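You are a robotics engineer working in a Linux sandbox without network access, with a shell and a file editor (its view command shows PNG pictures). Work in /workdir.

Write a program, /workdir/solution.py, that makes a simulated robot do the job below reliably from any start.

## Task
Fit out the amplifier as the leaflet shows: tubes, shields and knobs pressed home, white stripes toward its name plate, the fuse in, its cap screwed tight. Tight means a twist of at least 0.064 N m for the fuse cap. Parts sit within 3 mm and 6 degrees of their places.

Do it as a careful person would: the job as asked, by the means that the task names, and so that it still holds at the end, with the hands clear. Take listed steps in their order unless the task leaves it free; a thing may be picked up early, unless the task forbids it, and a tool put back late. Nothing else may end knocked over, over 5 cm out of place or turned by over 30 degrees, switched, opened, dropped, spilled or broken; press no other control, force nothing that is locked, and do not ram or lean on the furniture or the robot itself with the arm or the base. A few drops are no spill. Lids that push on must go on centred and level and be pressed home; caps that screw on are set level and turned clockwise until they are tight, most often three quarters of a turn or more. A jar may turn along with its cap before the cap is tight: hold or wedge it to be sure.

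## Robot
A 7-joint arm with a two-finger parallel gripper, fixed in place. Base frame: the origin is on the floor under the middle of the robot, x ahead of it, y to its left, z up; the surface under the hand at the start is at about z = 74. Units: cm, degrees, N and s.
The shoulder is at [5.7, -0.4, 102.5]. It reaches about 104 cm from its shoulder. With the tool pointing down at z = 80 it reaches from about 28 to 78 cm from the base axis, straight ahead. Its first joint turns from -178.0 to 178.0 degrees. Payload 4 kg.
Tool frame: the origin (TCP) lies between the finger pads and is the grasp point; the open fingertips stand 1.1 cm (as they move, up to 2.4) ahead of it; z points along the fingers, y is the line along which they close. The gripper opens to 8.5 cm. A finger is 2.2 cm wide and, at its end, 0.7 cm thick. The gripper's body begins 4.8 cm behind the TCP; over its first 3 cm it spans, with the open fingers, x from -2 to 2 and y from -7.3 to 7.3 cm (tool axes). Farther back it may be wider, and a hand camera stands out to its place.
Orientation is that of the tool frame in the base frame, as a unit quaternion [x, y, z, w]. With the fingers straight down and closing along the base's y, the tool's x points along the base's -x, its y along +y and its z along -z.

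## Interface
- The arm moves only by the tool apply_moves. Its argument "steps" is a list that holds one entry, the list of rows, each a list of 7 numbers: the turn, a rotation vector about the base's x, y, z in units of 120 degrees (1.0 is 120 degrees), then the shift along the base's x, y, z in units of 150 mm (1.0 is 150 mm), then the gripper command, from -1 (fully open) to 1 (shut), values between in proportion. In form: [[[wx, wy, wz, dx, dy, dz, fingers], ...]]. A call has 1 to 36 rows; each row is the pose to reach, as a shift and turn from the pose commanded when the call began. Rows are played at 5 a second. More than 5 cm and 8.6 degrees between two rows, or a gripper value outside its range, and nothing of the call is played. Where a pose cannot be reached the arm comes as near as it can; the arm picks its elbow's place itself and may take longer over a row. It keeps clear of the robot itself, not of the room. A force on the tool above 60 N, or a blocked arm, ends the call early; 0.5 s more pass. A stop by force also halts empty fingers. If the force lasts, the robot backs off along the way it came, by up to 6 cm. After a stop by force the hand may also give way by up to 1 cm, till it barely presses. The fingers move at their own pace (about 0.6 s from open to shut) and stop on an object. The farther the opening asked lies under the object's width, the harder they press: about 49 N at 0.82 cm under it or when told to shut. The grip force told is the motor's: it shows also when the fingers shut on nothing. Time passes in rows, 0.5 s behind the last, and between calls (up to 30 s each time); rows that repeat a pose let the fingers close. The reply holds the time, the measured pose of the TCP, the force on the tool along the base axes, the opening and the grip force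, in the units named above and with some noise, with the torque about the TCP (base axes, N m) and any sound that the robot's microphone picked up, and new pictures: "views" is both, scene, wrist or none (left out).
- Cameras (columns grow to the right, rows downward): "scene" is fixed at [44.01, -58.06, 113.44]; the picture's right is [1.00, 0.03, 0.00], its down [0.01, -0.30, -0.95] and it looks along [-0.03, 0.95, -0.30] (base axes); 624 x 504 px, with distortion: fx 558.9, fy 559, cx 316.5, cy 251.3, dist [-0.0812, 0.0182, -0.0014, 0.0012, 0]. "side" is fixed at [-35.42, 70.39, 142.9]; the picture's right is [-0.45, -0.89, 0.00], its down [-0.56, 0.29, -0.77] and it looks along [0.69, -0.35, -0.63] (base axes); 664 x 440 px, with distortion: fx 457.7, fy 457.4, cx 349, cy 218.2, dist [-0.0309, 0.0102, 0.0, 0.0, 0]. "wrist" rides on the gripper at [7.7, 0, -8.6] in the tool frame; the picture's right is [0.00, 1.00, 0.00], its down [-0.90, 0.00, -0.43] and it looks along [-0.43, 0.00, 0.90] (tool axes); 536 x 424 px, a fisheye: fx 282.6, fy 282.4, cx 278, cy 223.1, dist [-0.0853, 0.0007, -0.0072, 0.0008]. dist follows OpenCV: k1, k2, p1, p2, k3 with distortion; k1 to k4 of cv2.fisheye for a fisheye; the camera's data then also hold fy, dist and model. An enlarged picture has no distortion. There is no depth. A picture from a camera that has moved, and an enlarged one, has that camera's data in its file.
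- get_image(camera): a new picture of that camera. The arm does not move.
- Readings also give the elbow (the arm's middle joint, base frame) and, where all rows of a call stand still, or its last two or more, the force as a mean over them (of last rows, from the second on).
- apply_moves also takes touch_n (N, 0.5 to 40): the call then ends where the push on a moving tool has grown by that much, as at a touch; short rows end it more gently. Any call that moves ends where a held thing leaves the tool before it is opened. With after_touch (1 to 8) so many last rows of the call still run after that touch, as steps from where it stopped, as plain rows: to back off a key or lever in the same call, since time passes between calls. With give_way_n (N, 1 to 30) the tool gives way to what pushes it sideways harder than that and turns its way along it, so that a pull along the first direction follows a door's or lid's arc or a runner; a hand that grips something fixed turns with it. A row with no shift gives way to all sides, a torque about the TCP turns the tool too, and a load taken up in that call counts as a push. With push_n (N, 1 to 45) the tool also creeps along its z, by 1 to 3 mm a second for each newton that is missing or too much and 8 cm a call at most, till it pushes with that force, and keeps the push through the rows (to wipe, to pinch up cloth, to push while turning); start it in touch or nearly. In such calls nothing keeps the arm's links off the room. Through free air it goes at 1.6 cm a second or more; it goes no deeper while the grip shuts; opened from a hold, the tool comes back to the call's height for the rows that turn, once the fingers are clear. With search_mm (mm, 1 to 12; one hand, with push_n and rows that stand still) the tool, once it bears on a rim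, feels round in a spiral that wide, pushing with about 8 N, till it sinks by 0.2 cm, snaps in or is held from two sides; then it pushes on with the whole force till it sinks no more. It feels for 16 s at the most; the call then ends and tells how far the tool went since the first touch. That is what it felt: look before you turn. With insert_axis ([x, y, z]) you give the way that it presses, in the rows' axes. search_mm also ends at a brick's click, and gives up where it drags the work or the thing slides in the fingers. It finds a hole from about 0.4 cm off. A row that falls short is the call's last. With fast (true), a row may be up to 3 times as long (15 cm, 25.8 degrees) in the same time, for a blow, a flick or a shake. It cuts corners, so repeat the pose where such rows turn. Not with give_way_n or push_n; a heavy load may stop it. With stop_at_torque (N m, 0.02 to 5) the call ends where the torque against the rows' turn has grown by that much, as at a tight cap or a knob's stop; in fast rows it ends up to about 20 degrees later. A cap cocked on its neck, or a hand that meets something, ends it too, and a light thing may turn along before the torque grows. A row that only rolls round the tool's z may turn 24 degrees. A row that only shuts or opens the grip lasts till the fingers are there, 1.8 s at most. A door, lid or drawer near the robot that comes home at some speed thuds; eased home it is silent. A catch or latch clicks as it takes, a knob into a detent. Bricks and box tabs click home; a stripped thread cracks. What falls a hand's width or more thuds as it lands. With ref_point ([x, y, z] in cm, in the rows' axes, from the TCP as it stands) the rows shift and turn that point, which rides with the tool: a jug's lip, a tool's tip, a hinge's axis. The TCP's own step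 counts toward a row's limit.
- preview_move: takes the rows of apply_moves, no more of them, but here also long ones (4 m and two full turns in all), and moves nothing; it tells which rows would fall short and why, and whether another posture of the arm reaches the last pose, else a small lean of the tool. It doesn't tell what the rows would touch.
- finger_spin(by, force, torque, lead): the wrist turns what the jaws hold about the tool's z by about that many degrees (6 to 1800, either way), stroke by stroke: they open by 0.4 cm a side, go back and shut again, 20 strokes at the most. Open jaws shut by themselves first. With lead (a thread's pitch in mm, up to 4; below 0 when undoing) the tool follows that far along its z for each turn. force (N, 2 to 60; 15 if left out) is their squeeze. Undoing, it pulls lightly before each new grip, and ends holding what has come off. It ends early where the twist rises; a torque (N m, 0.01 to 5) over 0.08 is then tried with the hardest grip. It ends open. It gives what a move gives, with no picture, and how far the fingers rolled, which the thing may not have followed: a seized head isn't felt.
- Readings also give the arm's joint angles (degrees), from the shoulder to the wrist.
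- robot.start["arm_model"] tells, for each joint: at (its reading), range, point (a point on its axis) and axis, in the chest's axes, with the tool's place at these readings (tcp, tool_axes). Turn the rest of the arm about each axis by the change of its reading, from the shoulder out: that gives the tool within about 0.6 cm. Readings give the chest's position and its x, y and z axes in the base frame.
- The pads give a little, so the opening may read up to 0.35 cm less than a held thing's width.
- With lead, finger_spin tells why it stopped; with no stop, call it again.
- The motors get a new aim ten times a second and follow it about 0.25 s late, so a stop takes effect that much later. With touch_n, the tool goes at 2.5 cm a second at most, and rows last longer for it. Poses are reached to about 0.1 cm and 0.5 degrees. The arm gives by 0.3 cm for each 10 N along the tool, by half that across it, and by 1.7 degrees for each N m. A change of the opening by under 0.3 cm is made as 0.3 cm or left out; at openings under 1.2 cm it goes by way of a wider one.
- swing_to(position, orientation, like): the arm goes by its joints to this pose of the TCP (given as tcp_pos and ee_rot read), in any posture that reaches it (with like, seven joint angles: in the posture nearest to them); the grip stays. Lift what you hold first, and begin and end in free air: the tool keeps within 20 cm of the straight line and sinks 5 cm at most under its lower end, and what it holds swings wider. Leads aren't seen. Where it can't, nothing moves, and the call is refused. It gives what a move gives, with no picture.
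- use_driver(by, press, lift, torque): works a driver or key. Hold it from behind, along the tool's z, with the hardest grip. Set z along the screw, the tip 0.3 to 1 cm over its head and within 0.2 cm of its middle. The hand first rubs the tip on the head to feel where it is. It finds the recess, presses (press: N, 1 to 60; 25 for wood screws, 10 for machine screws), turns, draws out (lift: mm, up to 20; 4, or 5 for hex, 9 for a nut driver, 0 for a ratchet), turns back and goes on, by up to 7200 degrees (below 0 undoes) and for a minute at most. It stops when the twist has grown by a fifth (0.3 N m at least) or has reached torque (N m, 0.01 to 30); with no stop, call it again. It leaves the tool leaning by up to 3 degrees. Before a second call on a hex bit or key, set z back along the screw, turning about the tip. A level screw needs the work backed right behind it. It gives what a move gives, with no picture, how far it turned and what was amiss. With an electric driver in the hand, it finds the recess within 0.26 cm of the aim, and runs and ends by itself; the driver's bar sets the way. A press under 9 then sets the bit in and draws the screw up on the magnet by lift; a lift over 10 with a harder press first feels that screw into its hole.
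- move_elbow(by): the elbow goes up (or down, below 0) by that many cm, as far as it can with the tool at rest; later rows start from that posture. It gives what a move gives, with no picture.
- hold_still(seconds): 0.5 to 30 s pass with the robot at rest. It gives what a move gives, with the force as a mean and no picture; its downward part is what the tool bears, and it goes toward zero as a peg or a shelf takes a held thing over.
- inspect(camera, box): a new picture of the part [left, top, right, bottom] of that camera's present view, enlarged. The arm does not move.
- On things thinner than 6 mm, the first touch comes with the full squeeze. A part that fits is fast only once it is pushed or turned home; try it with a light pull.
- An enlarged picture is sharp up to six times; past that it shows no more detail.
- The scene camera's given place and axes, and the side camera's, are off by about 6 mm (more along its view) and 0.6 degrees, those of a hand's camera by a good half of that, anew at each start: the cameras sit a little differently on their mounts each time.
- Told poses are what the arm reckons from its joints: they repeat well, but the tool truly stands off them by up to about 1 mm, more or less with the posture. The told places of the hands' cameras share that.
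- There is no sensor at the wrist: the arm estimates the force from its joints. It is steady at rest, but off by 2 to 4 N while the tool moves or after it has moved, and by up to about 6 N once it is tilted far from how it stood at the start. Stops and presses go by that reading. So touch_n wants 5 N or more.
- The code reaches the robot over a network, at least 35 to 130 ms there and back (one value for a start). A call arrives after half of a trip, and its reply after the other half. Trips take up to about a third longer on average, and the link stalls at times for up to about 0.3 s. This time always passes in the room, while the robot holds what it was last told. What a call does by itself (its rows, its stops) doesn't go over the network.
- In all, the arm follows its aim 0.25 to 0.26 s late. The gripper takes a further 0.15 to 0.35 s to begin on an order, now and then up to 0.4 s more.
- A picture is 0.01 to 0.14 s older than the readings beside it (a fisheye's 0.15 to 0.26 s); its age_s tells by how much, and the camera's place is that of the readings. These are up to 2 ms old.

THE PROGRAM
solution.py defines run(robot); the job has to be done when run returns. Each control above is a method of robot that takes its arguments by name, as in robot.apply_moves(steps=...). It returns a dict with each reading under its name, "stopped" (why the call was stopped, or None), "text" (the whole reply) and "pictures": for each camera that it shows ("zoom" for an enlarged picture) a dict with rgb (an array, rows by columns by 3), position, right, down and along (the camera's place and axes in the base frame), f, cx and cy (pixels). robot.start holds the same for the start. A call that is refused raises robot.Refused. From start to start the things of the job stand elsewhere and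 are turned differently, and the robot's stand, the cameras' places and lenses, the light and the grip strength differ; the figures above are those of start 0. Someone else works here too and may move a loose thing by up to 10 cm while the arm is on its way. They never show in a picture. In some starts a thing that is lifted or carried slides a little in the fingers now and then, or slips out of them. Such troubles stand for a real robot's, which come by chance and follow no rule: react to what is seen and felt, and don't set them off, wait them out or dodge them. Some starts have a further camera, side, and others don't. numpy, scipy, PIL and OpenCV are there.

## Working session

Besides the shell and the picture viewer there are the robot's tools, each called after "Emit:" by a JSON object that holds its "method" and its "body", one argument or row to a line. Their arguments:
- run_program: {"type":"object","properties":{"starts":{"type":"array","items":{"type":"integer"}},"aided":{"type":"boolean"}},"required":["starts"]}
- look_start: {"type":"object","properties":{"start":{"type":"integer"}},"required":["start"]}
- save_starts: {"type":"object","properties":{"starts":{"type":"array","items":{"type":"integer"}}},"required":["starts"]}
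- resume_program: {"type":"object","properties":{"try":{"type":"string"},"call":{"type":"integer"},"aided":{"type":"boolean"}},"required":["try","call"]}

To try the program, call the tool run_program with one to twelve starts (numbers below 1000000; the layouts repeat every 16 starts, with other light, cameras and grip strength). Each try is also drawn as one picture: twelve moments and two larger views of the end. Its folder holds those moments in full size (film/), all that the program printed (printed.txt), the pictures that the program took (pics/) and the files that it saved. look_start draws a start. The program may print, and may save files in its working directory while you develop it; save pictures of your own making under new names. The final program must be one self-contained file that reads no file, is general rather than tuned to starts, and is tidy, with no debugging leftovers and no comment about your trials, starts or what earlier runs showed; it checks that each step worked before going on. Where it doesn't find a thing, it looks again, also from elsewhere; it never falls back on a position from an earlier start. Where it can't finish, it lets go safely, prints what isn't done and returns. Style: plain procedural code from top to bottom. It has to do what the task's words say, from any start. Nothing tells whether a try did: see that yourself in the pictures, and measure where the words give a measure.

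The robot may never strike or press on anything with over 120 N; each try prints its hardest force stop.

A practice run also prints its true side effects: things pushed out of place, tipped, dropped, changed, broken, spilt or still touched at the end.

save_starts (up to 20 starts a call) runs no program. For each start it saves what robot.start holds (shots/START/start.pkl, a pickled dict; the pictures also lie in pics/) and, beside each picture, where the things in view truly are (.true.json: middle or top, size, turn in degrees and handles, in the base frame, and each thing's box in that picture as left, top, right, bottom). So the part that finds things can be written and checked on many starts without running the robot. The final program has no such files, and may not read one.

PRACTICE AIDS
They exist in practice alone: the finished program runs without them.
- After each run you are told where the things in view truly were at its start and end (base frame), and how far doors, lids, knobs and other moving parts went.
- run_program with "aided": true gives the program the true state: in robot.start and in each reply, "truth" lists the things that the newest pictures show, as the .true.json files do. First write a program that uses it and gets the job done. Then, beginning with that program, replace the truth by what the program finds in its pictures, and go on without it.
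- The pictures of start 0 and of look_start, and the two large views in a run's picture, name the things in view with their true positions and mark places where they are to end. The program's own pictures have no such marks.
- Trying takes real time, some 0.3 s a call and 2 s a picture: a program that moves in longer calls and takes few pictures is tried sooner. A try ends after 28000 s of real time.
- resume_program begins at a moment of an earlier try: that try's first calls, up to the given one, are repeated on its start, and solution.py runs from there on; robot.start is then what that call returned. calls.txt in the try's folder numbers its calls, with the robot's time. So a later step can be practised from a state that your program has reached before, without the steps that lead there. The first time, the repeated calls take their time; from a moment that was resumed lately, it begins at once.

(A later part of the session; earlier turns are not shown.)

```bash
cd /workdir && cat src/80_handling.py
```

```text
# ---------------------------------------------------------------- handling a part

def picture_size(shape):
    return max(shape.length / 2, shape.radius) + 1.3


def look_at_part(job, part, side, earlier=()):
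    return look_at(job, middle(part.shape, part.pose), picture_size(part.shape) + 0.7, 17 + part.shape.length / 2,
                   side, earlier, [part], eagerness=2)


def stripe_side(part, heading=0):
    """The way to look at an upright part's stripe from."""
    return EZ + 0.65 * part.pose[:3, :3] @ ring(heading - 90)


def locate(job, part):
    """Measures the part's pose from two sides, and finds its stripe."""
    shape, screens = SHAPES[part.kind], obstacles(job, [part])
    set_fingers(job, FULL_OPENING)
    for _ in range(2):
        if tilt(part.pose) > 8:
            sides = [EZ + 0.5 * part.pose[:3, 2], EZ - 0.5 * part.pose[:3, 2]]
        else:
            sides = [stripe_side(part, -35), stripe_side(part, 35)] if shape.holes and shape.stripe else [EZ, EZ]
        shots, point = [], middle(shape, part.pose)
        for side in sides:
            shots.append(look_at_part(job, part, side, shots))
        frame, match = fit_part(job, shots, shape, part.pose, screens, [0.3, 0.2, 0.12, 0.08])
        log(job, "located", part.kind, round(match, 2), np.round(distance(frame, part.pose), 2))
        for other_match, _, other in sightings(job, shots, [part.kind], point, 1.0, [part])[:1]:
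            if other_match > match + 0.03:
                log(job, "better", round(other_match, 2), np.round(distance(frame, other), 2), np.round(angle(frame[:3, 2], other[:3, 2])))
                frame, match = other, other_match
        if part.kind == "shield":
            frame, match = max((fit_part(job, shots, shape, way, screens, [0.2, 0.12, 0.08])
                                for way in (frame, end_for_end(shape, frame))), key=lambda fit: fit[1])
        if match < SURE_MATCH:
            lose(job, part, point, f"the {part.kind} is not where it was")
        part.pose = frame
        if np.linalg.norm(middle(shape, frame) - point) < 1.5:
            break
    if shape.stripe:
        find_stripe(job, shots, part, screens)
        while tilt(part.pose) < 8 and not part.shape.stripe_seen and len(shots) < 4:
            shots.append(look_at_part(job, part, stripe_side(part), shots))
            find_stripe(job, shots, part, screens)
    if tilt(part.pose) < 8:
        part.pose = stood_straight(job, shots[0], part.shape, part.pose)
    elif lies_thin(part):
        part.pose = laid_flat(job, shape, part.pose)
    log(job, where(job, part))
    record(job, shots, part.pose, part)


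def over(part, tool, opening):
    """The tool's pose lifted, in the plane of its pads, till the fingertips are a little higher than the part."""
    rise = place(part.pose, hull_points(part.shape))[:, 2].max() + 0.8 - place(tool, fingertips(opening))[:, 2].min()
    way = EZ - tool[2, 1] * tool[:3, 1]
    return shift(rise * way / way[2]) @ tool


def take(job, part, move):
    """Grips the part as planned, after a last look at it from just above, and lifts it."""
    shape = part.shape
    set_fingers(job, move.opening)
    travel(job, over(part, part.pose @ move.grasp, move.opening))
    shot = snap(job, middle(shape, part.pose), picture_size(shape))
    slides = np.vstack([[0, 0, 0], grid(*[np.arange(-0.6, 0.61, 0.1)] * 2, [0])])
    frame, match = refit(job, shot, shape, shift(slides) @ part.pose, obstacles(job, [part]),
                         (0.15, 0.15, 0.02, 0.3, 0.3, 3))
    log(job, "last look", round(match, 2), np.round((frame - part.pose)[:3, 3], 2), np.round(turn_between(part.pose, frame), 1))
    if match < FAINT_MATCH:
        raise Trouble(f"the {part.kind} does not show under the hand")
    part.pose = stood_straight(job, shot, shape, frame) if tilt(frame) < 8 else frame
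    record(job, shot, part.pose, part)
    tool = part.pose @ move.grasp
    if not glide(job, over(part, tool, move.opening), tool, step=0.6, touch_n=12):
        state(job, "met")
        job.refused.append(tool)
        raise Trouble(f"the hand met something on its way down to the {part.kind}")
    if lies_thin(part):
        glide(job, shift(-0.6 * EZ) @ tool, step=0.07, touch_n=6)
        state(job, "felt down")
    rest(job)
    job.in_hand = shift(place(inverse(tool_pose(job)), tool[:3, 3]) * [1, 0, 1]) @ inverse(move.grasp)
    set_fingers(job, 0)
    rest(job)
    log(job, "shut", job.reading["finger_gap"], job.reading["grasp_force"], job.reading["wrist_force"], np.round((tool_pose(job) - tool)[:3, 3], 2))
    if not move.width - 0.45 < job.reading["finger_gap"] < max(move.width, 2 * shape.radius) + 0.25:
        job.refused.append(tool)
        set_fingers(job, move.opening)
        raise Trouble(f"the fingers missed the {part.kind}")
    job.held = part
    part.former.append(part.pose)
    glide(job, shift((shape.sink + 1.5) * EZ) @ tool, step=0.8)
    measure_held(job)


def fit_held(job, shot, shape, in_hand):
    """The held part's pose and match in the shot. It slides most easily along the fingers, so that is tried first."""
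    tool, slides, screens = shot_tool(shot), np.arange(-1.2, 2.41, 0.15), obstacles(job)
    for slips, margin in ((grid([0], slides, [0]), 0.07),
                          (grid(np.arange(-0.9, 0.91, 0.15), slides, np.arange(-24, 25, 6)), 0.2)):
        slips = np.vstack([[0, 0, 0], slips])
        frames = tool @ shift(slips[:, :2] @ [EX, EZ]) @ turn(EY, slips[:, 2]) @ in_hand
        frame, match = refit(job, shot, shape, frames, screens, (0.04, 0.03, 0.1, 0.7, 1.2, 0.7), tool, margin)
        if match > 0.33:
            break
    return frame, match


def measure_held(job):
    """Measures how the part sits in the hand, also if it has slid; tells whether it was seen there."""
    shape = job.held.shape
    shot = snap(job, middle(shape, tool_pose(job) @ job.in_hand), picture_size(shape) + 0.3)
    tool = shot_tool(shot)
    frame, match = fit_held(job, shot, shape, job.in_hand)
    record(job, shot, frame)
    log(job, "held", round(match, 2), "foot", np.round((inverse(tool) @ frame - job.in_hand)[:3, 3], 2), "turn", np.round(turn_between(job.in_hand, inverse(tool) @ frame), 1))
    if match > FAINT_MATCH:
        job.in_hand = inverse(tool) @ frame
    return match > FAINT_MATCH


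def holding_at(job, goal, height=0.0):
    """The tool's pose that has the held part this high above the goal."""
    return shift(height * EZ) @ goal @ inverse(job.in_hand)


def height_over(job, goal):
    return (tool_pose(job) @ job.in_hand - goal)[2, 3]


def straighten(job, goal):
    """Sets the held part plumb, since feeling for a hole leaves it leaning; tells whether it is down in the hole."""
    measure_held(job)
    frame = job.aim @ job.in_hand
    if height_over(job, goal) > DOWN or tilt(frame) > 10:
        return False
    glide(job, holding_at(job, pose(goal[:3, :3], frame[:3, 3])), step=0.2, touch_n=8)
    state(job, "straightened")
    return True


def bring_down(job, goal, depth):
    """Takes the held part over the goal and lowers it there, the last depth of the way into a hole or over a fitting.

    Tells whether it got there.
    """
    travel(job, holding_at(job, goal, depth + 1.8))
    measure_held(job)
    points, _ = hand_points(job.reading["finger_gap"])
    if clearance(obstacles(job), place(holding_at(job, goal), points)[None])[0] < -0.1:
        raise Trouble(f"the {job.held.kind} has slid too far in the fingers")
    glide(job, holding_at(job, goal, depth + 1.0), holding_at(job, goal, depth + 0.35), step=0.5)
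    glide(job, holding_at(job, goal, -0.3), step=0.1 if depth < 3 else 0.15, touch_n=6)
    state(job, "touch")
    for options in ({}, {"search_mm": 5}) if depth else ():
        if height_over(job, goal) > DOWN:
            push(job, 8, 8, **options)
            state(job, f"nudged {options}")
            push(job, 2, 4)
            if options:
                return straighten(job, goal)
    if height_over(job, goal) > DOWN:
        measure_held(job)
    return height_over(job, goal) < (DOWN if depth else 2 * DOWN)


def let_go(job, opening):
    """Opens the fingers and lifts them off the part."""
    part, job.held = job.held, None
    part.pose = tool_pose(job) @ job.in_hand
    set_fingers(job, opening)
    glide(job, over(part, job.aim, opening), step=1.0)


def put_down(job, goal, opening):
    """Sets the held part down on a free place or in a hole made for it."""
    part = job.held
    depth = part.shape.sink if tilt(goal) < 8 else 0
    if not (bring_down(job, goal, depth) or bring_down(job, goal, depth)):
        job.refused.append(holding_at(job, goal))
        glide(job, holding_at(job, goal, depth + 2), step=0.5)
        raise Trouble(f"the {part.kind} did not get down to its place")
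    let_go(job, opening)
    if tilt(goal) < 8:
        part.pose = shift((part.pose - goal)[:3, 3] * [1, 1, 0] * (depth == 0)) @ goal


def relocate(job, part):
    """Takes the part to a free place, upright if it can; tells whether there was a way."""
    locate(job, part)
    move = plan_move(job, part)
    if move:
        take(job, part, move)
        put_down(job, move.goal, move.opening)
    return move is not None


def set_straight_down(job):
    """Lowers the held part till it touches what is under it, and lets go."""
    glide(job, shift((TABLE_TOP - job.aim[2, 3]) * EZ) @ job.aim, step=0.4, touch_n=6)
    let_go(job, job.reading["finger_gap"] + 0.6)


def set_aside(job):
    """Sets the held part down, however it sits in the hand; where no free place suits, straight down."""
    part, width = job.held, job.reading["finger_gap"]
    goals = np.array([goal @ spin for _, goal in stands(job, part) + beds(job, part) for spin in turn(EZ, ROLLS)])
    cost = pose_costs(job, goals @ inverse(job.in_hand), width, width + 0.6, obstacles(job), 0.3) + tilt(goals) / 20
    if np.isfinite(cost.min()):
        put_down(job, goals[np.argmin(cost)], width + 0.6)
    else:
        set_straight_down(job)


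def recover(job):
    """Gets the hand empty and clear after a step has failed."""
    play(job, np.array([job.aim] * 4))
    if job.held:
        set_aside(job)
    elif job.aim[2, 3] < 92:
        glide(job, shift(4 * EZ) @ job.aim, step=1.0)


def tidy_up(job):
    """After a setback: frees the hand, and seeks a part that has gone astray, since it may lie in the way."""
    if job.troubled:
        recover(job)
    if job.lost_near is not None:
        search(job)
```

```bash
cd /workdir && ls runs/046_start280 && head -5 runs/046_start280/calls.txt | cut -c1-250 && grep -n "finger_spin\|swing_to" runs/046_start280/calls.txt | cut -c1-220 | tail -80
```

```text
calls.txt
film
film.png
pics
printed.txt
solution.py
1 2.6 s apply_moves
2 5.2 s swing_to
3 6.4 s hold_still
4 6.5 s inspect
5 10.1 s apply_moves
553:553 1003.2 s swing_to
556:556 1007.4 s swing_to
563:563 1021.5 s swing_to
575:575 1042.3 s swing_to
584:584 1065.0 s swing_to
596:596 1088.5 s swing_to
618:618 1129.3 s swing_to
623:623 1140.9 s swing_to
635:635 1156.3 s swing_to
647:647 1173.2 s swing_to
651:651 1182.0 s swing_to
663:663 1199.5 s swing_to
672:672 1215.1 s swing_to
684:684 1241.2 s swing_to
703:703 1276.7 s swing_to
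715:715 1293.6 s swing_to
727:727 1313.9 s swing_to
731:731 1319.3 s swing_to
737:737 1330.3 s swing_to
749:749 1349.0 s swing_to
758:758 1371.5 s swing_to
770:770 1392.8 s swing_to
776:776 1468.2 s finger_spin
777:777 1493.2 s finger_spin
778:778 1504.7 s finger_spin
781:781 1511.0 s swing_to
791:791 1529.3 s swing_to
810:810 1565.3 s finger_spin
811:811 1576.6 s finger_spin
826:826 1606.5 s swing_to
838:838 1621.5 s swing_to
847:847 1632.8 s swing_to
853:853 1642.5 s swing_to
856:856 1647.7 s swing_to
868:868 1664.7 s swing_to
886:886 1687.0 s swing_to
929:929 1746.1 s swing_to
951:951 1777.6 s swing_to
955:955 1796.2 s swing_to
967:967 1810.6 s swing_to
1012:1012 1870.5 s swing_to
1021:1021 1883.6 s swing_to
1028:1028 1898.4 s swing_to
1068:1068 1954.4 s swing_to
1107:1107 2004.9 s swing_to
1149:1149 2062.0 s swing_to
1158:1158 2073.7 s swing_to
1173:1173 2094.8 s swing_to
1188:1188 2116.6 s swing_to
1191:1191 2121.6 s swing_to
1198:1198 2131.3 s swing_to
1204:1204 2140.9 s swing_to
1225:1225 2167.9 s swing_to
1229:1229 2174.2 s swing_to
1235:1235 2183.7 s swing_to
1265:1265 2221.3 s swing_to
1268:1268 2227.2 s swing_to
1283:1283 2246.9 s swing_to
1313:1313 2286.7 s swing_to
1319:1319 2296.7 s swing_to
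1352:1352 2342.9 s swing_to
1359:1359 2358.6 s swing_to
1362:1362 2362.7 s swing_to
1368:1368 2370.5 s swing_to
1386:1386 2395.1 s swing_to
1404:1404 2420.9 s swing_to
1407:1407 2429.7 s swing_to
1410:1410 2434.5 s swing_to
1414:1414 2443.4 s swing_to
1421:1421 2454.6 s swing_to
1424:1424 2458.9 s swing_to
1445:1445 2488.1 s swing_to
1450:1450 2494.8 s swing_to
1518:1518 2591.0 s swing_to
1521:1521 2595.0 s swing_to
1530:1530 2606.8 s swing_to
1545:1545 2627.6 s swing_to
1563:1563 2651.4 s swing_to
1567:1567 2658.5 s swing_to
1572:1572 2669.5 s swing_to
```

```bash
cd /workdir && cat dev/pics.py && cat tmp/dump_run.py && cat dev/common.py && cat final.sh build.sh
```

```text
"""python3 dev/pics.py RUN t0 t1 [cols size]: enlarged pictures of a run between two times -> tmp/a.png"""
import sys, glob, cv2, numpy as np
run='/workdir/runs/'+sys.argv[1]; t0,t1=map(float,sys.argv[2:4]); cols,size=map(int,sys.argv[4:6]) if len(sys.argv)>4 else (4,380)
times=[float(l.split()[1]) for l in open(run+'/calls.txt') if l.split()[3]=='inspect']
fs=sorted(glob.glob(f'{run}/pics/*zoom.png'), key=lambda f: int(f.split('/')[-1].split('_')[0]))
ims=[]
for f,t in zip(fs,times):
    if t0<=t<=t1:
        im=cv2.resize(cv2.imread(f),(size,size)); cv2.putText(im,str(t),(3,18),0,0.6,(0,255,0),2); ims.append(im)
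ims+=[np.zeros_like(ims[0])]*(-len(ims)%cols)
cv2.imwrite('/workdir/tmp/a.png',np.vstack([np.hstack(ims[i:i+cols]) for i in range(0,len(ims),cols)]))

def run(robot):
    pickle.dump({k: v for k, v in robot.start.items()}, open("moment.pkl", "wb"))
    print(robot.start["text"])
    r = robot.hold_still(seconds=0.5)
    print(r["text"])
    pickle.dump(r, open("moment2.pkl", "wb"))
import pickle, time


def slim(s):
    return SimpleNamespace(rgb=s.rgb.astype(np.uint8), told=s.told, opening=s.opening, focus=s.focus, centre=s.centre, fisheye=s.fisheye)


def keep(name, job, shots=(), **more):
    import resource
    more["rss"] = resource.getrusage(resource.RUSAGE_SELF).ru_maxrss // 1024
    pickle.dump(dict(shots=[slim(s) for s in shots], amp=job.amp, camera_error=job.camera_error, arm=job.arm, chest=job.chest, bystanders=job.bystanders,
                     offsets=job.offsets, t=job.reading["t"], lens=slim(job.lens), opening=job.opening, aim=job.aim, in_hand=job.in_hand,
                     held=[i for i, p in enumerate(job.parts) if p is job.held],
                     parts=[dict({k: v for k, v in vars(p).items() if k != "shape"}, seen=p.shape.stripe_seen) for p in job.parts], **more), open(name, "wb"))


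def resumed_job(robot, path):
    d = pickle.load(open(path, "rb"))
    if "lens" not in d:
        number = int(path.split("start")[1].split("/")[0])
        c = pickle.load(open(f"/workdir/shots/{number}/start.pkl", "rb"))["pictures"]["wrist"]
        d["lens"] = SimpleNamespace(told=None, opening=8.5, rgb=c["rgb"], focus=np.array([c["f"], c["fy"]]), centre=np.array([c["cx"], c["cy"]]), fisheye=c["dist"])
    job = SimpleNamespace(robot=robot, arm=d["arm"], chest=d["chest"], opening=d.get("opening", FULL_OPENING), camera_error=d["camera_error"], amp=d["amp"],
                          held=None, troubled=False, heard="", lost_near=None, in_hand=d.get("in_hand"), bystanders=d["bystanders"], refused=[], losses=[], offsets=d.get("offsets", []), unexplored=[], lens=d["lens"])
    job.shoulder = place(job.chest, job.arm["point"][1])
    job.parts = [SimpleNamespace(shape=SimpleNamespace(**{**vars(SHAPES[p["kind"]]), "stripe_seen": p.get("seen", False)}), **p) for p in d["parts"]]
    for part in job.parts:
        part.former = getattr(part, "former", [])
    for index in d.get("held", []):
        job.held = job.parts[index]
    note(job, robot.hold_still(seconds=0.5), d.get("aim"))
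    return job


def log(job, *words):
    with open("log.txt", "a") as file:
        print(f"{job.reading.get('t', 0):6.1f}", *words, file=file)


def where(job, part):
    frame = inverse(job.amp) @ part.pose
    return f"foot {np.round(frame[:3, 3], 2).tolist()} tilt {tilt(frame):.1f} az {bearing(frame[:3, 2]):.0f} spin {bearing(frame[:3, 0]):.1f}"


def state(job, label):
    r = job.reading
    foot = "" if job.held is None else np.round((inverse(job.amp) @ tool_pose(job) @ job.in_hand)[:3, 3], 2).tolist()
    log(job, label, foot, "F", r["wrist_force"], "T", r["ft_torque"], "gap", r["finger_gap"], "stop:", r["stopped"], [l for l in r["text"].split("\n")[10:] if not l.startswith(("chest", "joints allow", "elbow", "stopped in row"))])


TRUE_NAMES = {"rectifier": "rectifier tube", "power tube": "black power tube", "small tube": "small glass tube", "shield": "tube shield",
              "fuse": "glass fuse", "fuse cap": "fuse cap", "knob": "control knob"}
RECORDS, TRUTH = [], {}


def watch(job, reply):
    TRUTH["now"] = reply.get("truth")
    TRUTH["n"] = TRUTH.get("n", 0) + 1


def record(job, shots, frame, part=None):
    part = part or job.held
    c = middle(part.shape, frame)
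    true = min([t for t in TRUTH.get("now") or [] if t["name"] == TRUE_NAMES[part.kind]], key=lambda t: np.linalg.norm(t["centre"] - c), default=None)
    if true:
        log(job, "      truth: off", np.round(c - true["centre"], 2), "tilt", round(tilt(frame)), true["tilt"], "yaw", round(bearing(frame[:3, 0])), true["yaw"])
    RECORDS.append(dict(offset=np.mean(job.offsets, axis=0), n=TRUTH.get("n"), count=len(shots) if isinstance(shots, list) else 1, kind=part.kind, frame=frame, held=job.held is not None, in_hand=job.in_hand,
                        tool=tool_pose(job), true=true, t=job.reading["t"], gap=job.reading["finger_gap"], seen=part.shape.stripe_seen, camera_error=job.camera_error, amp=job.amp))
    pickle.dump(RECORDS, open("records.pkl", "wb"))


#!/bin/bash
# final.sh -> solution.py without the dev lines
cd /workdir; cat src/*.py | grep -vE '^\s*(log|state|record|watch|keep)\(' | python3 -c "import sys; open('solution.py','w').write(sys.stdin.read().rstrip()+'\n')"
python3 -m py_compile solution.py
#!/bin/bash
# build.sh [extra dev files]  -> solution.py
cd /workdir; cat src/*.py "$@" > solution.py; python3 -m py_compile solution.py
```

```bash
cd /workdir && sed -n 735,830p runs/046_start280/calls.txt | tr '\n' ';' ; python3 dev/pics.py 046_start280 1300 1610 5 330
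```

```text
735 1324.9 s apply_moves;736 1326.2 s apply_moves;737 1330.3 s swing_to;738 1331.5 s apply_moves;739 1332.7 s hold_still;740 1332.8 s inspect;741 1334.8 s apply_moves;742 1336.0 s hold_still;743 1337.2 s apply_moves;744 1338.4 s hold_still;745 1339.4 s apply_moves;746 1340.6 s hold_still;747 1340.7 s inspect;748 1342.3 s apply_moves;749 1349.0 s swing_to;750 1350.5 s apply_moves;751 1351.7 s hold_still;752 1351.8 s inspect;753 1353.2 s apply_moves;754 1355.5 s apply_moves;755 1356.7 s apply_moves;756 1357.9 s apply_moves;757 1359.8 s apply_moves;758 1371.5 s swing_to;759 1372.7 s apply_moves;760 1373.9 s hold_still;761 1374.0 s inspect;762 1376.0 s apply_moves;763 1377.2 s hold_still;764 1378.3 s apply_moves;765 1379.5 s hold_still;766 1380.6 s apply_moves;767 1381.8 s hold_still;768 1381.9 s inspect;769 1384.5 s apply_moves;770 1392.8 s swing_to;771 1394.0 s apply_moves;772 1395.2 s hold_still;773 1395.3 s inspect;774 1396.7 s apply_moves;775 1402.4 s apply_moves;776 1468.2 s finger_spin;777 1493.2 s finger_spin;778 1504.7 s finger_spin;779 1505.9 s apply_moves;780 1507.3 s apply_moves;781 1511.0 s swing_to;782 1512.4 s apply_moves;783 1513.8 s apply_moves;784 1515.2 s apply_moves;785 1516.4 s hold_still;786 1516.5 s inspect;787 1518.3 s apply_moves;788 1519.5 s hold_still;789 1519.6 s inspect;790 1523.0 s apply_moves;791 1529.3 s swing_to;792 1530.2 s apply_moves;793 1531.3 s hold_still;794 1531.5 s inspect;795 1533.7 s apply_moves;796 1534.9 s hold_still;797 1536.3 s apply_moves;798 1537.5 s hold_still;799 1538.5 s apply_moves;800 1539.7 s hold_still;801 1539.8 s inspect;802 1541.4 s apply_moves;803 1542.2 s apply_moves;804 1543.4 s hold_still;805 1543.5 s inspect;806 1544.8 s apply_moves;807 1549.9 s apply_moves;808 1552.1 s apply_moves;809 1553.5 s apply_moves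;810 1565.3 s finger_spin;811 1576.6 s finger_spin;812 1577.8 s apply_moves;813 1579.2 s apply_moves;814 1580.8 s apply_moves;815 1582.0 s hold_still;816 1582.1 s inspect;817 1583.6 s apply_moves;818 1585.0 s apply_moves;819 1586.8 s apply_moves;820 1588.0 s hold_still;821 1588.1 s inspect;822 1589.9 s apply_moves;823 1591.1 s hold_still;824 1591.2 s inspect;825 1601.5 s apply_moves;826 1606.5 s swing_to;827 1607.3 s apply_moves;828 1608.5 s hold_still;829 1608.6 s inspect;830 1610.9 s apply_moves;
```

View /workdir/tmp/a.png

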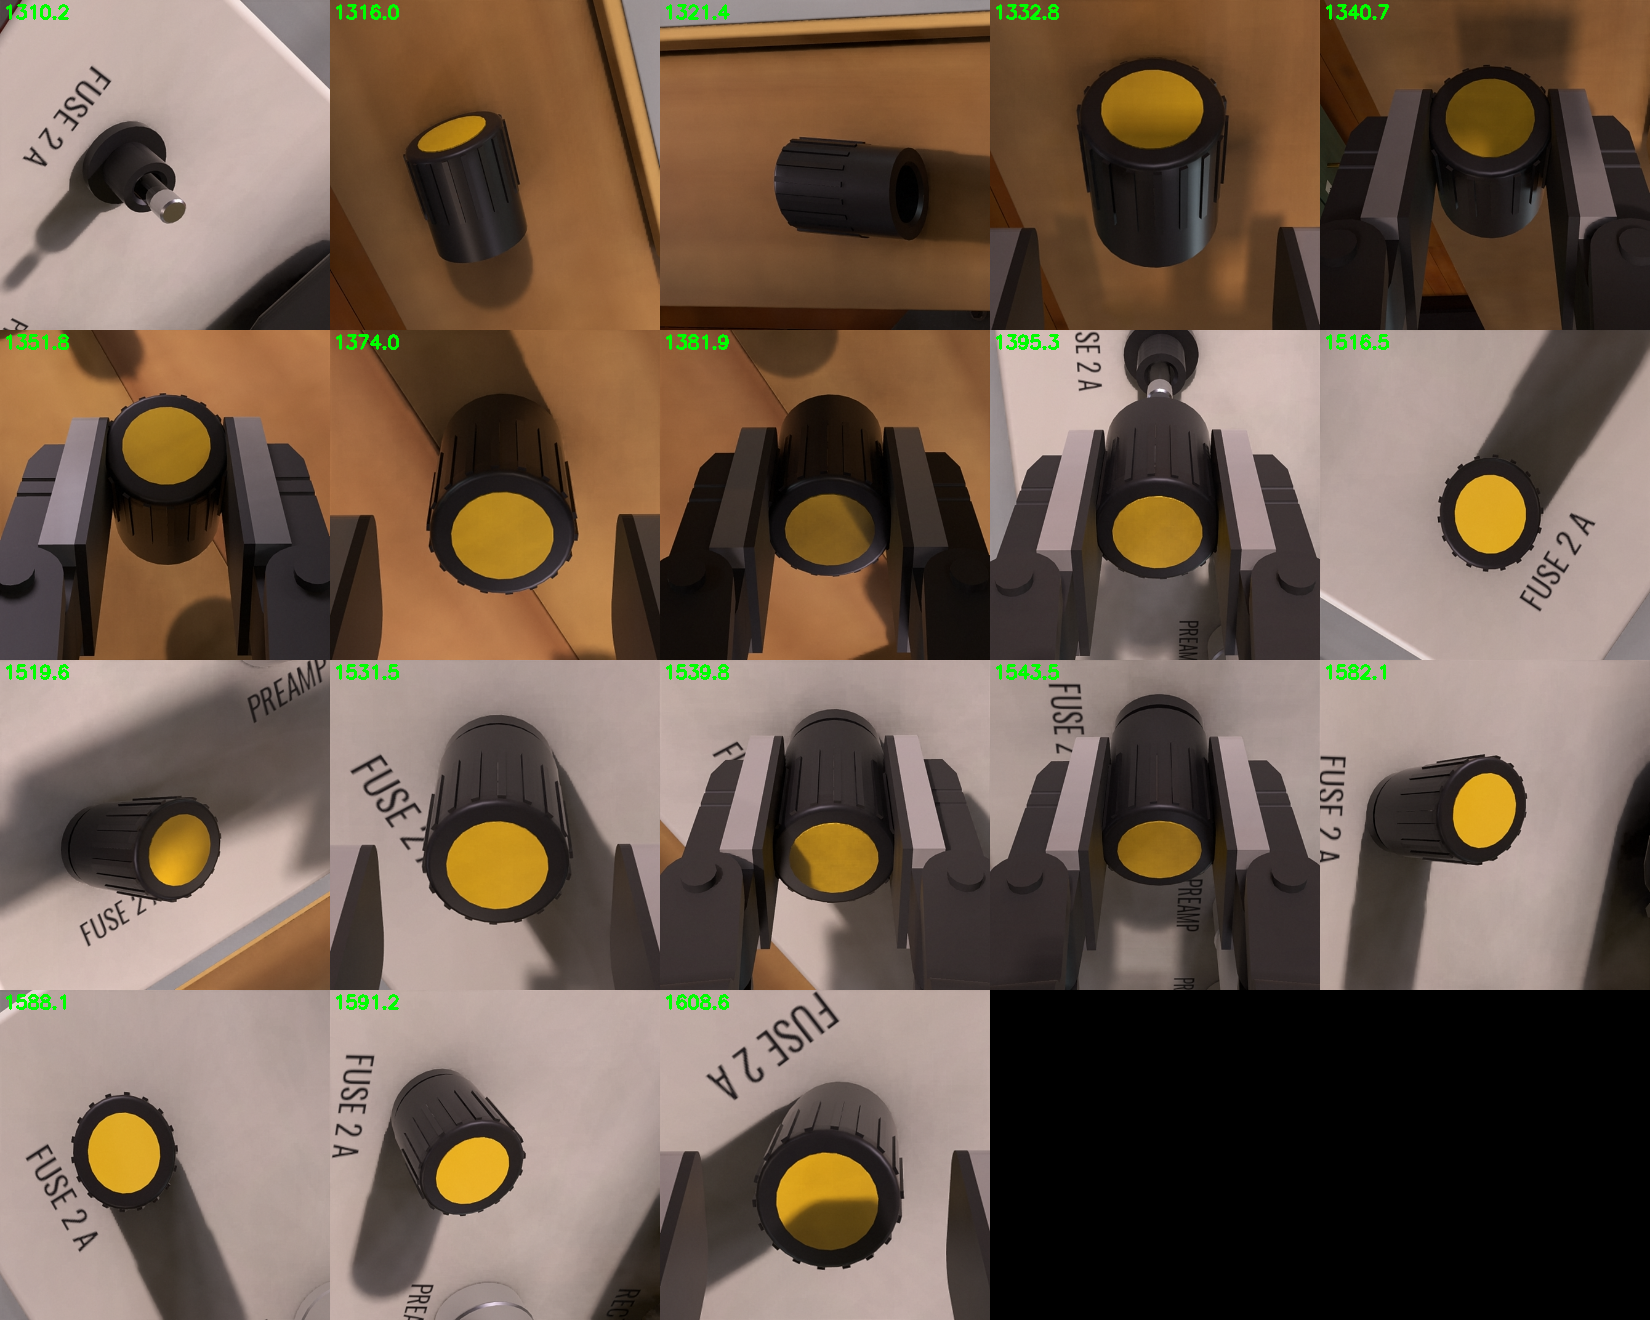

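```bash
cd /workdir && ./build.sh dev/common.py tmp/dump_run.py && cat src/70_planning.py
```

```text
# ---------------------------------------------------------------- choosing grasps

ROLLS = np.arange(0, 360, 15)


def side_grips(shape, pitches, pitch_cost=0.0):
    """Sound ways to hold the part by its sides: the tool's poses in the part's frame, their costs, the width held.

    A pitch is the angle between the hand and the part's axis; 0 takes it from above.
    """
    low, high = shape.grip
    heights = np.linspace(low + 0.2, high - 0.1, 7)
    choices = grid(pitches, heights, [0.3, 0.6, 1.1], [0, 180])
    tools = (shift(choices[:, 1:2] * EZ) @ turn(EY, choices[:, 0]) @ FINGERS_DOWN @ turn(EZ, choices[:, 3])
             @ shift((choices[:, 2:3] - fingertip_reach(shape.width)) * EZ))
    line = np.outer(np.linspace(low, high, 60), EZ)
    x, _, z = np.moveaxis(place(inverse(tools), line) - fingertip_reach(shape.width) * EZ, -1, 0)
    contact = ((np.abs(x) < 1.05) & (z < -0.05) & (z > -3.7)).mean(axis=1) * (high - low)
    points, margins = hand_points(shape.width)
    room = np.minimum(clearance(hull_drums(shape, np.eye(4)), place(tools, points), margins - 0.1 * (margins == 0.1)),
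                      clearance(hand_boxes(shape.width)[:4], place(inverse(tools), hull_points(shape))))
    pitch, depth = choices[:, 0], choices[:, 2]
    cost = 3 / (contact + 0.01) + 0.5 / depth * np.sin(np.radians(pitch)) ** 2 + pitch_cost * pitch
    sound = (room > -0.07) & (contact > 0.65)
    return tools[sound], cost[sound], shape.width


def pinch_grips(shape, pitches, heights):
    """Ways to pinch a thin part that lies flat with the corners of the fingertips, in the same form."""
    choices = grid(pitches, heights, [0, 180])
    tools = (shift(choices[:, 1:2] * EZ - 0.25 * shape.radius * EX) @ turn(EY, choices[:, 0]) @ shift(1.1 * EX)
             @ FINGERS_DOWN @ turn(EZ, choices[:, 2]) @ shift(-fingertip_reach(shape.width) * EZ))
    return tools, 1.3 + np.abs(choices[:, 1] - shape.length / 2), shape.width


def lies_thin(part):
    return part.shape.radius < 0.5 and tilt(part.pose) > 60


def end_grips(shape):
    """Ways to hold a short part by its two ends, in the same form."""
    choices = grid([0.1, 0.5], [0, 180])
    tools = (shift(shape.length / 2 * EZ) @ turn(EY, -90) @ turn(EZ, 90 + choices[:, 1])
             @ shift((choices[:, :1] - fingertip_reach(shape.length)) * EZ))
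    return tools, 4 - 2 * choices[:, 0], shape.length


def pose_costs(job, tools, width, opening, things, care):
    """What it costs to have the hand at each of these poses, shut to the width and open; infinite where it can't be."""
    flat = tools.reshape(-1, 4, 4)
    cost, room = np.full(len(flat), np.inf), np.zeros(len(flat))
    left = np.flatnonzero((flat[:, 2, 2] < -0.3) & (np.abs(flat[:, 2, 1]) < 0.55))
    for tool in job.refused:
        left = left[(distance(flat[left], tool) > 3) | (np.sum(flat[left, :3, :3] * tool[:3, :3], axis=(1, 2)) < 2.85)]
    tips, (points, margins) = fingertips(width), hand_points(opening)
    margins = np.append(np.zeros(len(tips)), margins - (1 - care) * np.minimum(margins, 0.7))
    points = np.vstack([tips, points])
    for chosen in (slice(len(tips)), slice(None, None, 9), slice(None)):
        room[left] = clearance(things, place(flat[left], points[chosen]), margins[chosen], cap=1.2)
        left = left[room[left] > 0.14]
    if len(left):
        strain = np.maximum(*(postures(job, shift(rise * EZ) @ flat[left])[1] for rise in (0, 4.5)))
        lean = (angle(flat[left, :3, 2], -EZ) / 50) ** 2 + 4 * np.abs(flat[left, 2, 1])
        cost[left] = strain + 0.5 / room[left] + lean
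    return cost.reshape(tools.shape[:-2])


def moves(job, part, grips, goals, spin_cost):
    """The cheapest move to each goal (cost, pose) that the part can reach, spun about its axis; the best first."""
    kinds, kind_cost, width = grips
    things = obstacles(job, [part])
    level = bearing(part.pose[2]) if tilt(part.pose) % 172 > 8 else 0
    grasps = turn(EZ, ROLLS)[None] @ kinds[:, None]
    spins = (ROLLS[None] - ROLLS[:, None] - level) % 360
    found = []
    for tightness, gap, care in ((0, 1.1, 1.0), (1.5, 0.55, 1.0), (5, 0.55, 0.3)):
        if found and found[0].cost < tightness + 7:
            break
        taking = pose_costs(job, part.pose @ turn(EZ, level) @ grasps, width, width + gap, things, care)
        usable = np.isfinite(taking).any(axis=1)
        taking = (taking + kind_cost[:, None] + tightness)[usable]
        for goal_cost, goal in goals if usable.any() else ():
            leaving = pose_costs(job, goal @ grasps[usable], width, width + gap, things, care)
            total = goal_cost + taking[:, :, None] + leaving[:, None] + spin_cost(spins)
            kind, first, last = np.unravel_index(np.argmin(total), total.shape)
            if np.isfinite(total.min()):
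                found.append(SimpleNamespace(cost=total.min(), width=width, opening=width + gap,
                                             grasp=turn(EZ, level) @ grasps[usable][kind, first],
                                             goal=goal @ turn(EZ, spins[first, last])))
        found.sort(key=lambda move: move.cost)
    return found


def free_poses(job, part, stances, count):
    """Some new poses for the part on level, free places that are handy for the arm: (cost, pose).

    A stance is the part's pose over a spot whose x axis points at the robot.
    """
    shape = part.shape
    spots = place(job.amp, grid(np.arange(-46, 47, 1.5), np.arange(-12, 19, 1.5), [0]))
    spots[:, 2] = surface_height(job, spots)
    spots = spots[spots[:, 2] < BLOCK_TOP]
    frames = ((shift(spots) @ turn(EZ, bearing(job.shoulder - spots)))[:, None] @ stances).reshape(-1, 4, 4)
    spots = np.repeat(spots, len(stances), axis=0)
    axis = place(frames, np.outer(np.linspace(0.3, shape.length - 0.3, 5), EZ))
    around = axis[:, :, None] + (shape.radius + 0.8) * ring(np.arange(0, 360, 45))
    level = np.all(surface_height(job, around) == spots[:, 2, None, None], axis=(1, 2))
    others = [(frame, half, is_round) for frame, half, is_round in obstacles(job, [part])
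              if is_round or frame[2, 3] + half[2] > RACK_TOP + 1]
    free = clearance(others, axis, cap=9.0) - shape.radius
    cost = (6 / np.maximum(free, 0.1) + ((np.hypot(*(spots - job.shoulder)[:, :2].T) - 48) / 12) ** 2
            + distance(frames, part.pose) / 50)
    found, used = [], [part.pose] + part.former
    for index in np.flatnonzero(level & (free > 1.2))[np.argsort(cost[level & (free > 1.2)])]:
        if len(found) < count and all(distance(frames[index], frame) + angle(frames[index, :3, 2], frame[:3, 2]) / 8 > 7
                                      for frame in used):
            found.append((cost[index], frames[index]))
            used.append(frames[index])
    return found


def stands(job, part):
    """Upright poses to set the part down in: free holes for a part on pins, else free spots (cost, pose)."""
    if not part.shape.holes:
        return free_poses(job, part, np.eye(4)[None], 5)
    others = [other.pose for other in job.parts if other is not part]
    frames = [in_hole(job, part.shape, hole) for hole in part.shape.holes]
    return [(np.hypot(*frame[:2, 3]) / 20, frame) for frame in frames
            if all(distance(frame, other) > 2.5 for other in others)]


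def beds(job, part):
    """Lying poses on free spots, with the part's head to the robot's side (cost, pose)."""
    lying = turn(EY, part.shape.lie) @ shift(-part.shape.length / 2 * EZ)
    underside = place(lying, hull_points(part.shape))[:, 2].min()
    return free_poses(job, part, shift(-underside * EZ) @ turn(EZ, [-80, -40, 40, 80]) @ lying, 8)


def any_spin(spins):
    return 0 * spins


def stripe_in_line(spins):
    return np.where(spins == 0, 0, np.inf)


def stripe_to_front(spins):
    return np.abs(wrapped(spins)) / 120


def moves_home(job, part, home):
    """Ways to take the part, from above if it stands upright, and bring it to its place."""
    if lies_thin(part):
        grips = pinch_grips(part.shape, [35, 40, 45], part.shape.length - np.array([0.3, 0.5]))
    else:
        grips = side_grips(part.shape, [0] if part.kind == "fuse cap" else [0, 8, 16], pitch_cost=0.25)
    return moves(job, part, grips, [(0, home)], stripe_in_line if part.shape.stripe else any_spin)


def moves_upright(job, part, home):
    """Ways to set the part down on its foot, somewhere else; a thin one goes straight to its place."""
    if lies_thin(part):
        return [] if home is None else moves_home(job, part, home)
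    slant = tilt(part.pose)
    grips = side_grips(part.shape, [0, 8, 15, 30, 45] if slant < 60 else [35, 45, 55, 63, 70])
    goals = [(cost, goal) for cost, goal in stands(job, part) if slant > 8 or distance(goal, part.pose) > 3]
    return moves(job, part, grips, goals, stripe_to_front if part.shape.stripe else any_spin) if slant < 135 else []


def moves_to_bed(job, part):
    """Ways to lay the part down on a free place."""
    shape, goals = part.shape, beds(job, part)
    if lies_thin(part):
        grips = pinch_grips(shape, [70, 88], np.linspace(0.3, shape.length - 0.3, 4))
    else:
        grips = side_grips(shape, [45, 60, 75, 90, 105, 120, 135])
    found = moves(job, part, grips, goals, any_spin)
    if shape.length < FULL_OPENING - 1.5 and not shape.holes and abs(tilt(part.pose) - 90) < 20:
        found += moves(job, part, end_grips(shape), goals, any_spin)
    return sorted(found, key=lambda move: move.cost)


def plan_move(job, part, home=None):
    """The part's next move, or None: home if it is upright, else onto its foot, else to where it can be stood up."""
    if home is not None and tilt(part.pose) < 8 and (part.shape.stripe_seen or not part.shape.stripe):
        for move in moves_home(job, part, home):
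            return move
    if lies_thin(part) and not moves_upright(job, part, home):
        part.pose = end_for_end(part.shape, part.pose)  # a fuse's ends are alike
    upright = moves_upright(job, part, home)
    choices, was = [(move.cost - 3, move) for move in upright[:1]], part.pose
    if not upright or upright[0].cost > 12.5 + 2 * len(part.former):
        for move in moves_to_bed(job, part)[:8]:
            part.pose = move.goal
            choices += [(max(move.cost, following.cost), move) for following in moves_upright(job, part, home)[:1]]
            part.pose = was
            if any(cost < 9.5 for cost, _ in choices):
                break
    return min(choices, key=lambda choice: choice[0])[1] if choices else None
```

Emit:
{"method": "resume_program", "body": {
  "try": "046_start280",
  "call": 781,
  "aided": true
}}

```text
start 280: the program ran to its end; ended at 1511 s after 1 calls; force stops 0; side effects: none; picture: runs/047_start280/film.png
truly, at the start (base frame, cm): glass fuse middle [47.0, 15.2, 76.8], turned -45.0 degrees; rectifier tube middle [5.4, 74.4, 75.6], turned 14.0 degrees; black power tube middle [-0.4, 53.8, 76.8], turned 37.0 degrees; black power tube middle [13.1, 70.4, 80.6], turned -45.0 degrees; small glass tube middle [7.4, 54.8, 78.7], turned -45.0 degrees; tube shield middle [33.9, 19.8, 76.6], turned -29.0 degrees; small glass tube middle [12.7, 60.1, 78.7], turned -45.0 degrees; tube shield middle [38.6, 17.7, 76.6], turned -137.0 degrees; small glass tube middle [18.0, 65.4, 78.7], turned -45.0 degrees; tube shield middle [41.0, 59.9, 75.4], turned 107.0 degrees; control knob middle [47.3, 10.4, 76.1], turned 60.0 degrees; control knob middle [58.2, 31.6, 76.1], turned -19.0 degrees; fuse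 cap middle [39.6, 8.1, 75.1], turned -140.0 degrees; amplifier board middle [30.1, 42.8, 75.3], turned -45.0 degrees; amplifier chassis middle [30.1, 42.8, 81.2], turned -45.0 degrees
truly, at the end (base frame, cm): glass fuse middle [17.7, 48.1, 81.8], turned -45.0 degrees; rectifier tube middle [30.3, 50.4, 84.5], turned -45.0 degrees; black power tube middle [37.6, 43.0, 85.4], turned -45.0 degrees; black power tube middle [34.0, 46.7, 85.4], turned -45.0 degrees; small glass tube middle [28.8, 41.5, 83.2], turned 0.0 degrees; tube shield middle [28.8, 41.5, 83.4], turned -165.0 degrees; small glass tube middle [24.9, 45.4, 83.2], turned -135.0 degrees; tube shield middle [24.9, 45.4, 83.5], turned 119.0 degrees; small glass tube middle [32.7, 37.7, 83.2], turned 0.0 degrees; tube shield middle [32.7, 37.7, 83.5], turned 165.0 degrees; control knob middle [47.3, 10.4, 76.1], turned 60.0 degrees; control knob middle [58.2, 31.6, 76.1], turned -19.0 degrees; fuse cap middle [17.7, 48.1, 82.3], turned 134.0 degrees; amplifier board middle [30.1, 42.8, 75.3], turned -45.0 degrees; amplifier chassis middle [30.1, 42.8, 81.2], turned -45.0 degrees
t: 1509.9
tcp_pos: [10.5, 42.41, 88.39]
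ee_rot: [0.984, -0.116, 0.125, -0.05]
wrist_force: [1.3, -1.3, -0.7]
ft_torque: [0.48, 0.1, 0.15]
finger_gap: 8.5
grasp_force: 0.1
joint angles: [96.2, 25.6, 2.0, 109.4, 20.9, 44.1, -122.9]
elbow: [4.59, 18.1, 140.4]
chest position: [-0.01, 0.01, 102.49]
chest axes: [[1.0, 0.0, 0.0], [0.0, 1.0, 0.0], [0.0, 0.0, 1.0]]
stops so far: 1
stopped: the arm was blocked (arm near the robot's body); the commanded pose is now the measured one
t: 1511.0
tcp_pos: [10.5, 42.42, 88.39]
ee_rot: [0.984, -0.116, 0.125, -0.05]
wrist_force: [1.4, -1.5, -0.8]
mean force: [1.31, -1.51, -0.79]
ft_torque: [0.5, 0.1, 0.15]
finger_gap: 8.5
grasp_force: 0.1
joint angles: [96.2, 25.6, 2.0, 109.4, 20.8, 44.1, -122.9]
elbow: [4.59, 18.1, 140.4]
chest position: [-0.01, 0.01, 102.49]
chest axes: [[1.0, 0.0, 0.0], [0.0, 1.0, 0.0], [0.0, 0.0, 1.0]]
stops so far: 1
```

```bash
cd /workdir && for r in 027 028 031 032 033 046; do for f in runs/${r}_*/printed.txt; do grep -v "fitted out" $f | sed "s|^|$(dirname $f | cut -d/ -f2): |" | cut -c1-170 | awk '!s[$0]++'; done; done 2>/dev/null | head -100; grep -l "robot's body" runs/*/printed.txt runs/*/log.txt 2>/dev/null
```

```text
027_start100: Setback: the knob slipped out of the fingers.
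027_start100: Setback: the knob is not where it was.
027_start100: Stopped: no knob could be found and fitted. Not fitted: knob.
027_start103: Setback: the shield is not where it was.
027_start104: Stopped: no rectifier could be found and fitted. Not fitted: rectifier, power tube, power tube, small tube, small tube, small tube, shield, shield, shield, 
027_start109: Setback: the knob does not show under the hand.
027_start109: Setback: the knob is not where it was.
027_start97: Setback: the knob slipped out of the fingers.
028_start116: Setback: the power tube does not show under the hand.
028_start116: Setback: the power tube is not where it was.
028_start119: Setback: the shield is not where it was.
028_start123: Setback: the rectifier does not show under the hand.
028_start123: Setback: the rectifier is not where it was.
028_start126: Setback: the shield is not where it was.
031_start208: Setback: the shield does not show under the hand.
031_start208: Setback: the shield is not where it was.
031_start208: Setback: the shield slipped out of the fingers.
031_start209: Setback: the knob does not show under the hand.
031_start209: Setback: the knob is not where it was.
031_start211: Setback: the shield is not where it was.
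031_start212: Stopped: no knob could be found and fitted. Not fitted: knob.
031_start213: Setback: the knob's stripe does not face the name plate.
031_start214: Setback: the fuse cap does not show under the hand.
031_start214: Setback: the fuse cap is not where it was.
031_start215: Setback: the shield is not where it was.
031_start215: Setback: the knob does not show under the hand.
031_start215: Setback: the knob is not where it was.
032_start219: Setback: the shield slipped out of the fingers.
032_start220: Setback: the shield does not show under the hand.
032_start220: Setback: the shield is not where it was.
032_start222: Setback: the shield is not where it was.
032_start223: Setback: the rectifier does not show under the hand.
032_start223: Setback: the rectifier is not where it was.
032_start226: Setback: the knob's stripe does not face the name plate.
032_start244: Setback: the power tube does not show under the hand.
033_start259: Setback: the hand found no way to a pose.
033_start259: Stopped: no shield could be found and fitted. Not fitted: shield, shield, shield, fuse, fuse cap, knob, knob.
033_start261: Setback: the knob does not show under the hand.
033_start261: Setback: the knob is not where it was.
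033_start263: Setback: the shield is not where it was.
033_start266: Setback: the power tube is not where it was.
033_start269: Setback: the power tube is not where it was.
033_start269: Setback: the knob slipped out of the fingers.
033_start271: Setback: the shield did not get down to its place.
033_start271: Setback: the shield has slid too far in the fingers.
033_start271: Setback: the shield slipped out of the fingers.
046_start278: Setback: the shield slipped out of the fingers.
046_start278: Setback: the knob's stripe does not face the name plate.
046_start279: Setback: the shield is not where it was.
046_start280: Setback: the rectifier slipped out of the fingers.
046_start280: Setback: the arm stopped on its way (stopped in row 6: the arm was blocked (arm near the robot's body); the commanded pose is now the measured one).
046_start280: Setback: the arm stopped on its way (the arm was blocked (arm near the robot's body); the commanded pose is now the measured one).
046_start280: Setback: the fuse cap does not sit in its place.
046_start280: Setback: the fuse cap slipped out of the fingers.
046_start280: Setback: the arm stopped on its way (stopped in row 2: the arm was blocked; the commanded pose is now the measured one).
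046_start280: Setback: the fuse cap is not where it was.
046_start280: Stopped: no fuse cap could be found and fitted. Not fitted: fuse cap, knob, knob.
046_start283: Setback: the shield does not show under the hand.
046_start283: Setback: the shield is not where it was.
046_start284: Setback: the shield does not show under the hand.
046_start286: Setback: the shield is not where it was.
runs/046_start280/printed.txt
runs/047_start280/printed.txt
```

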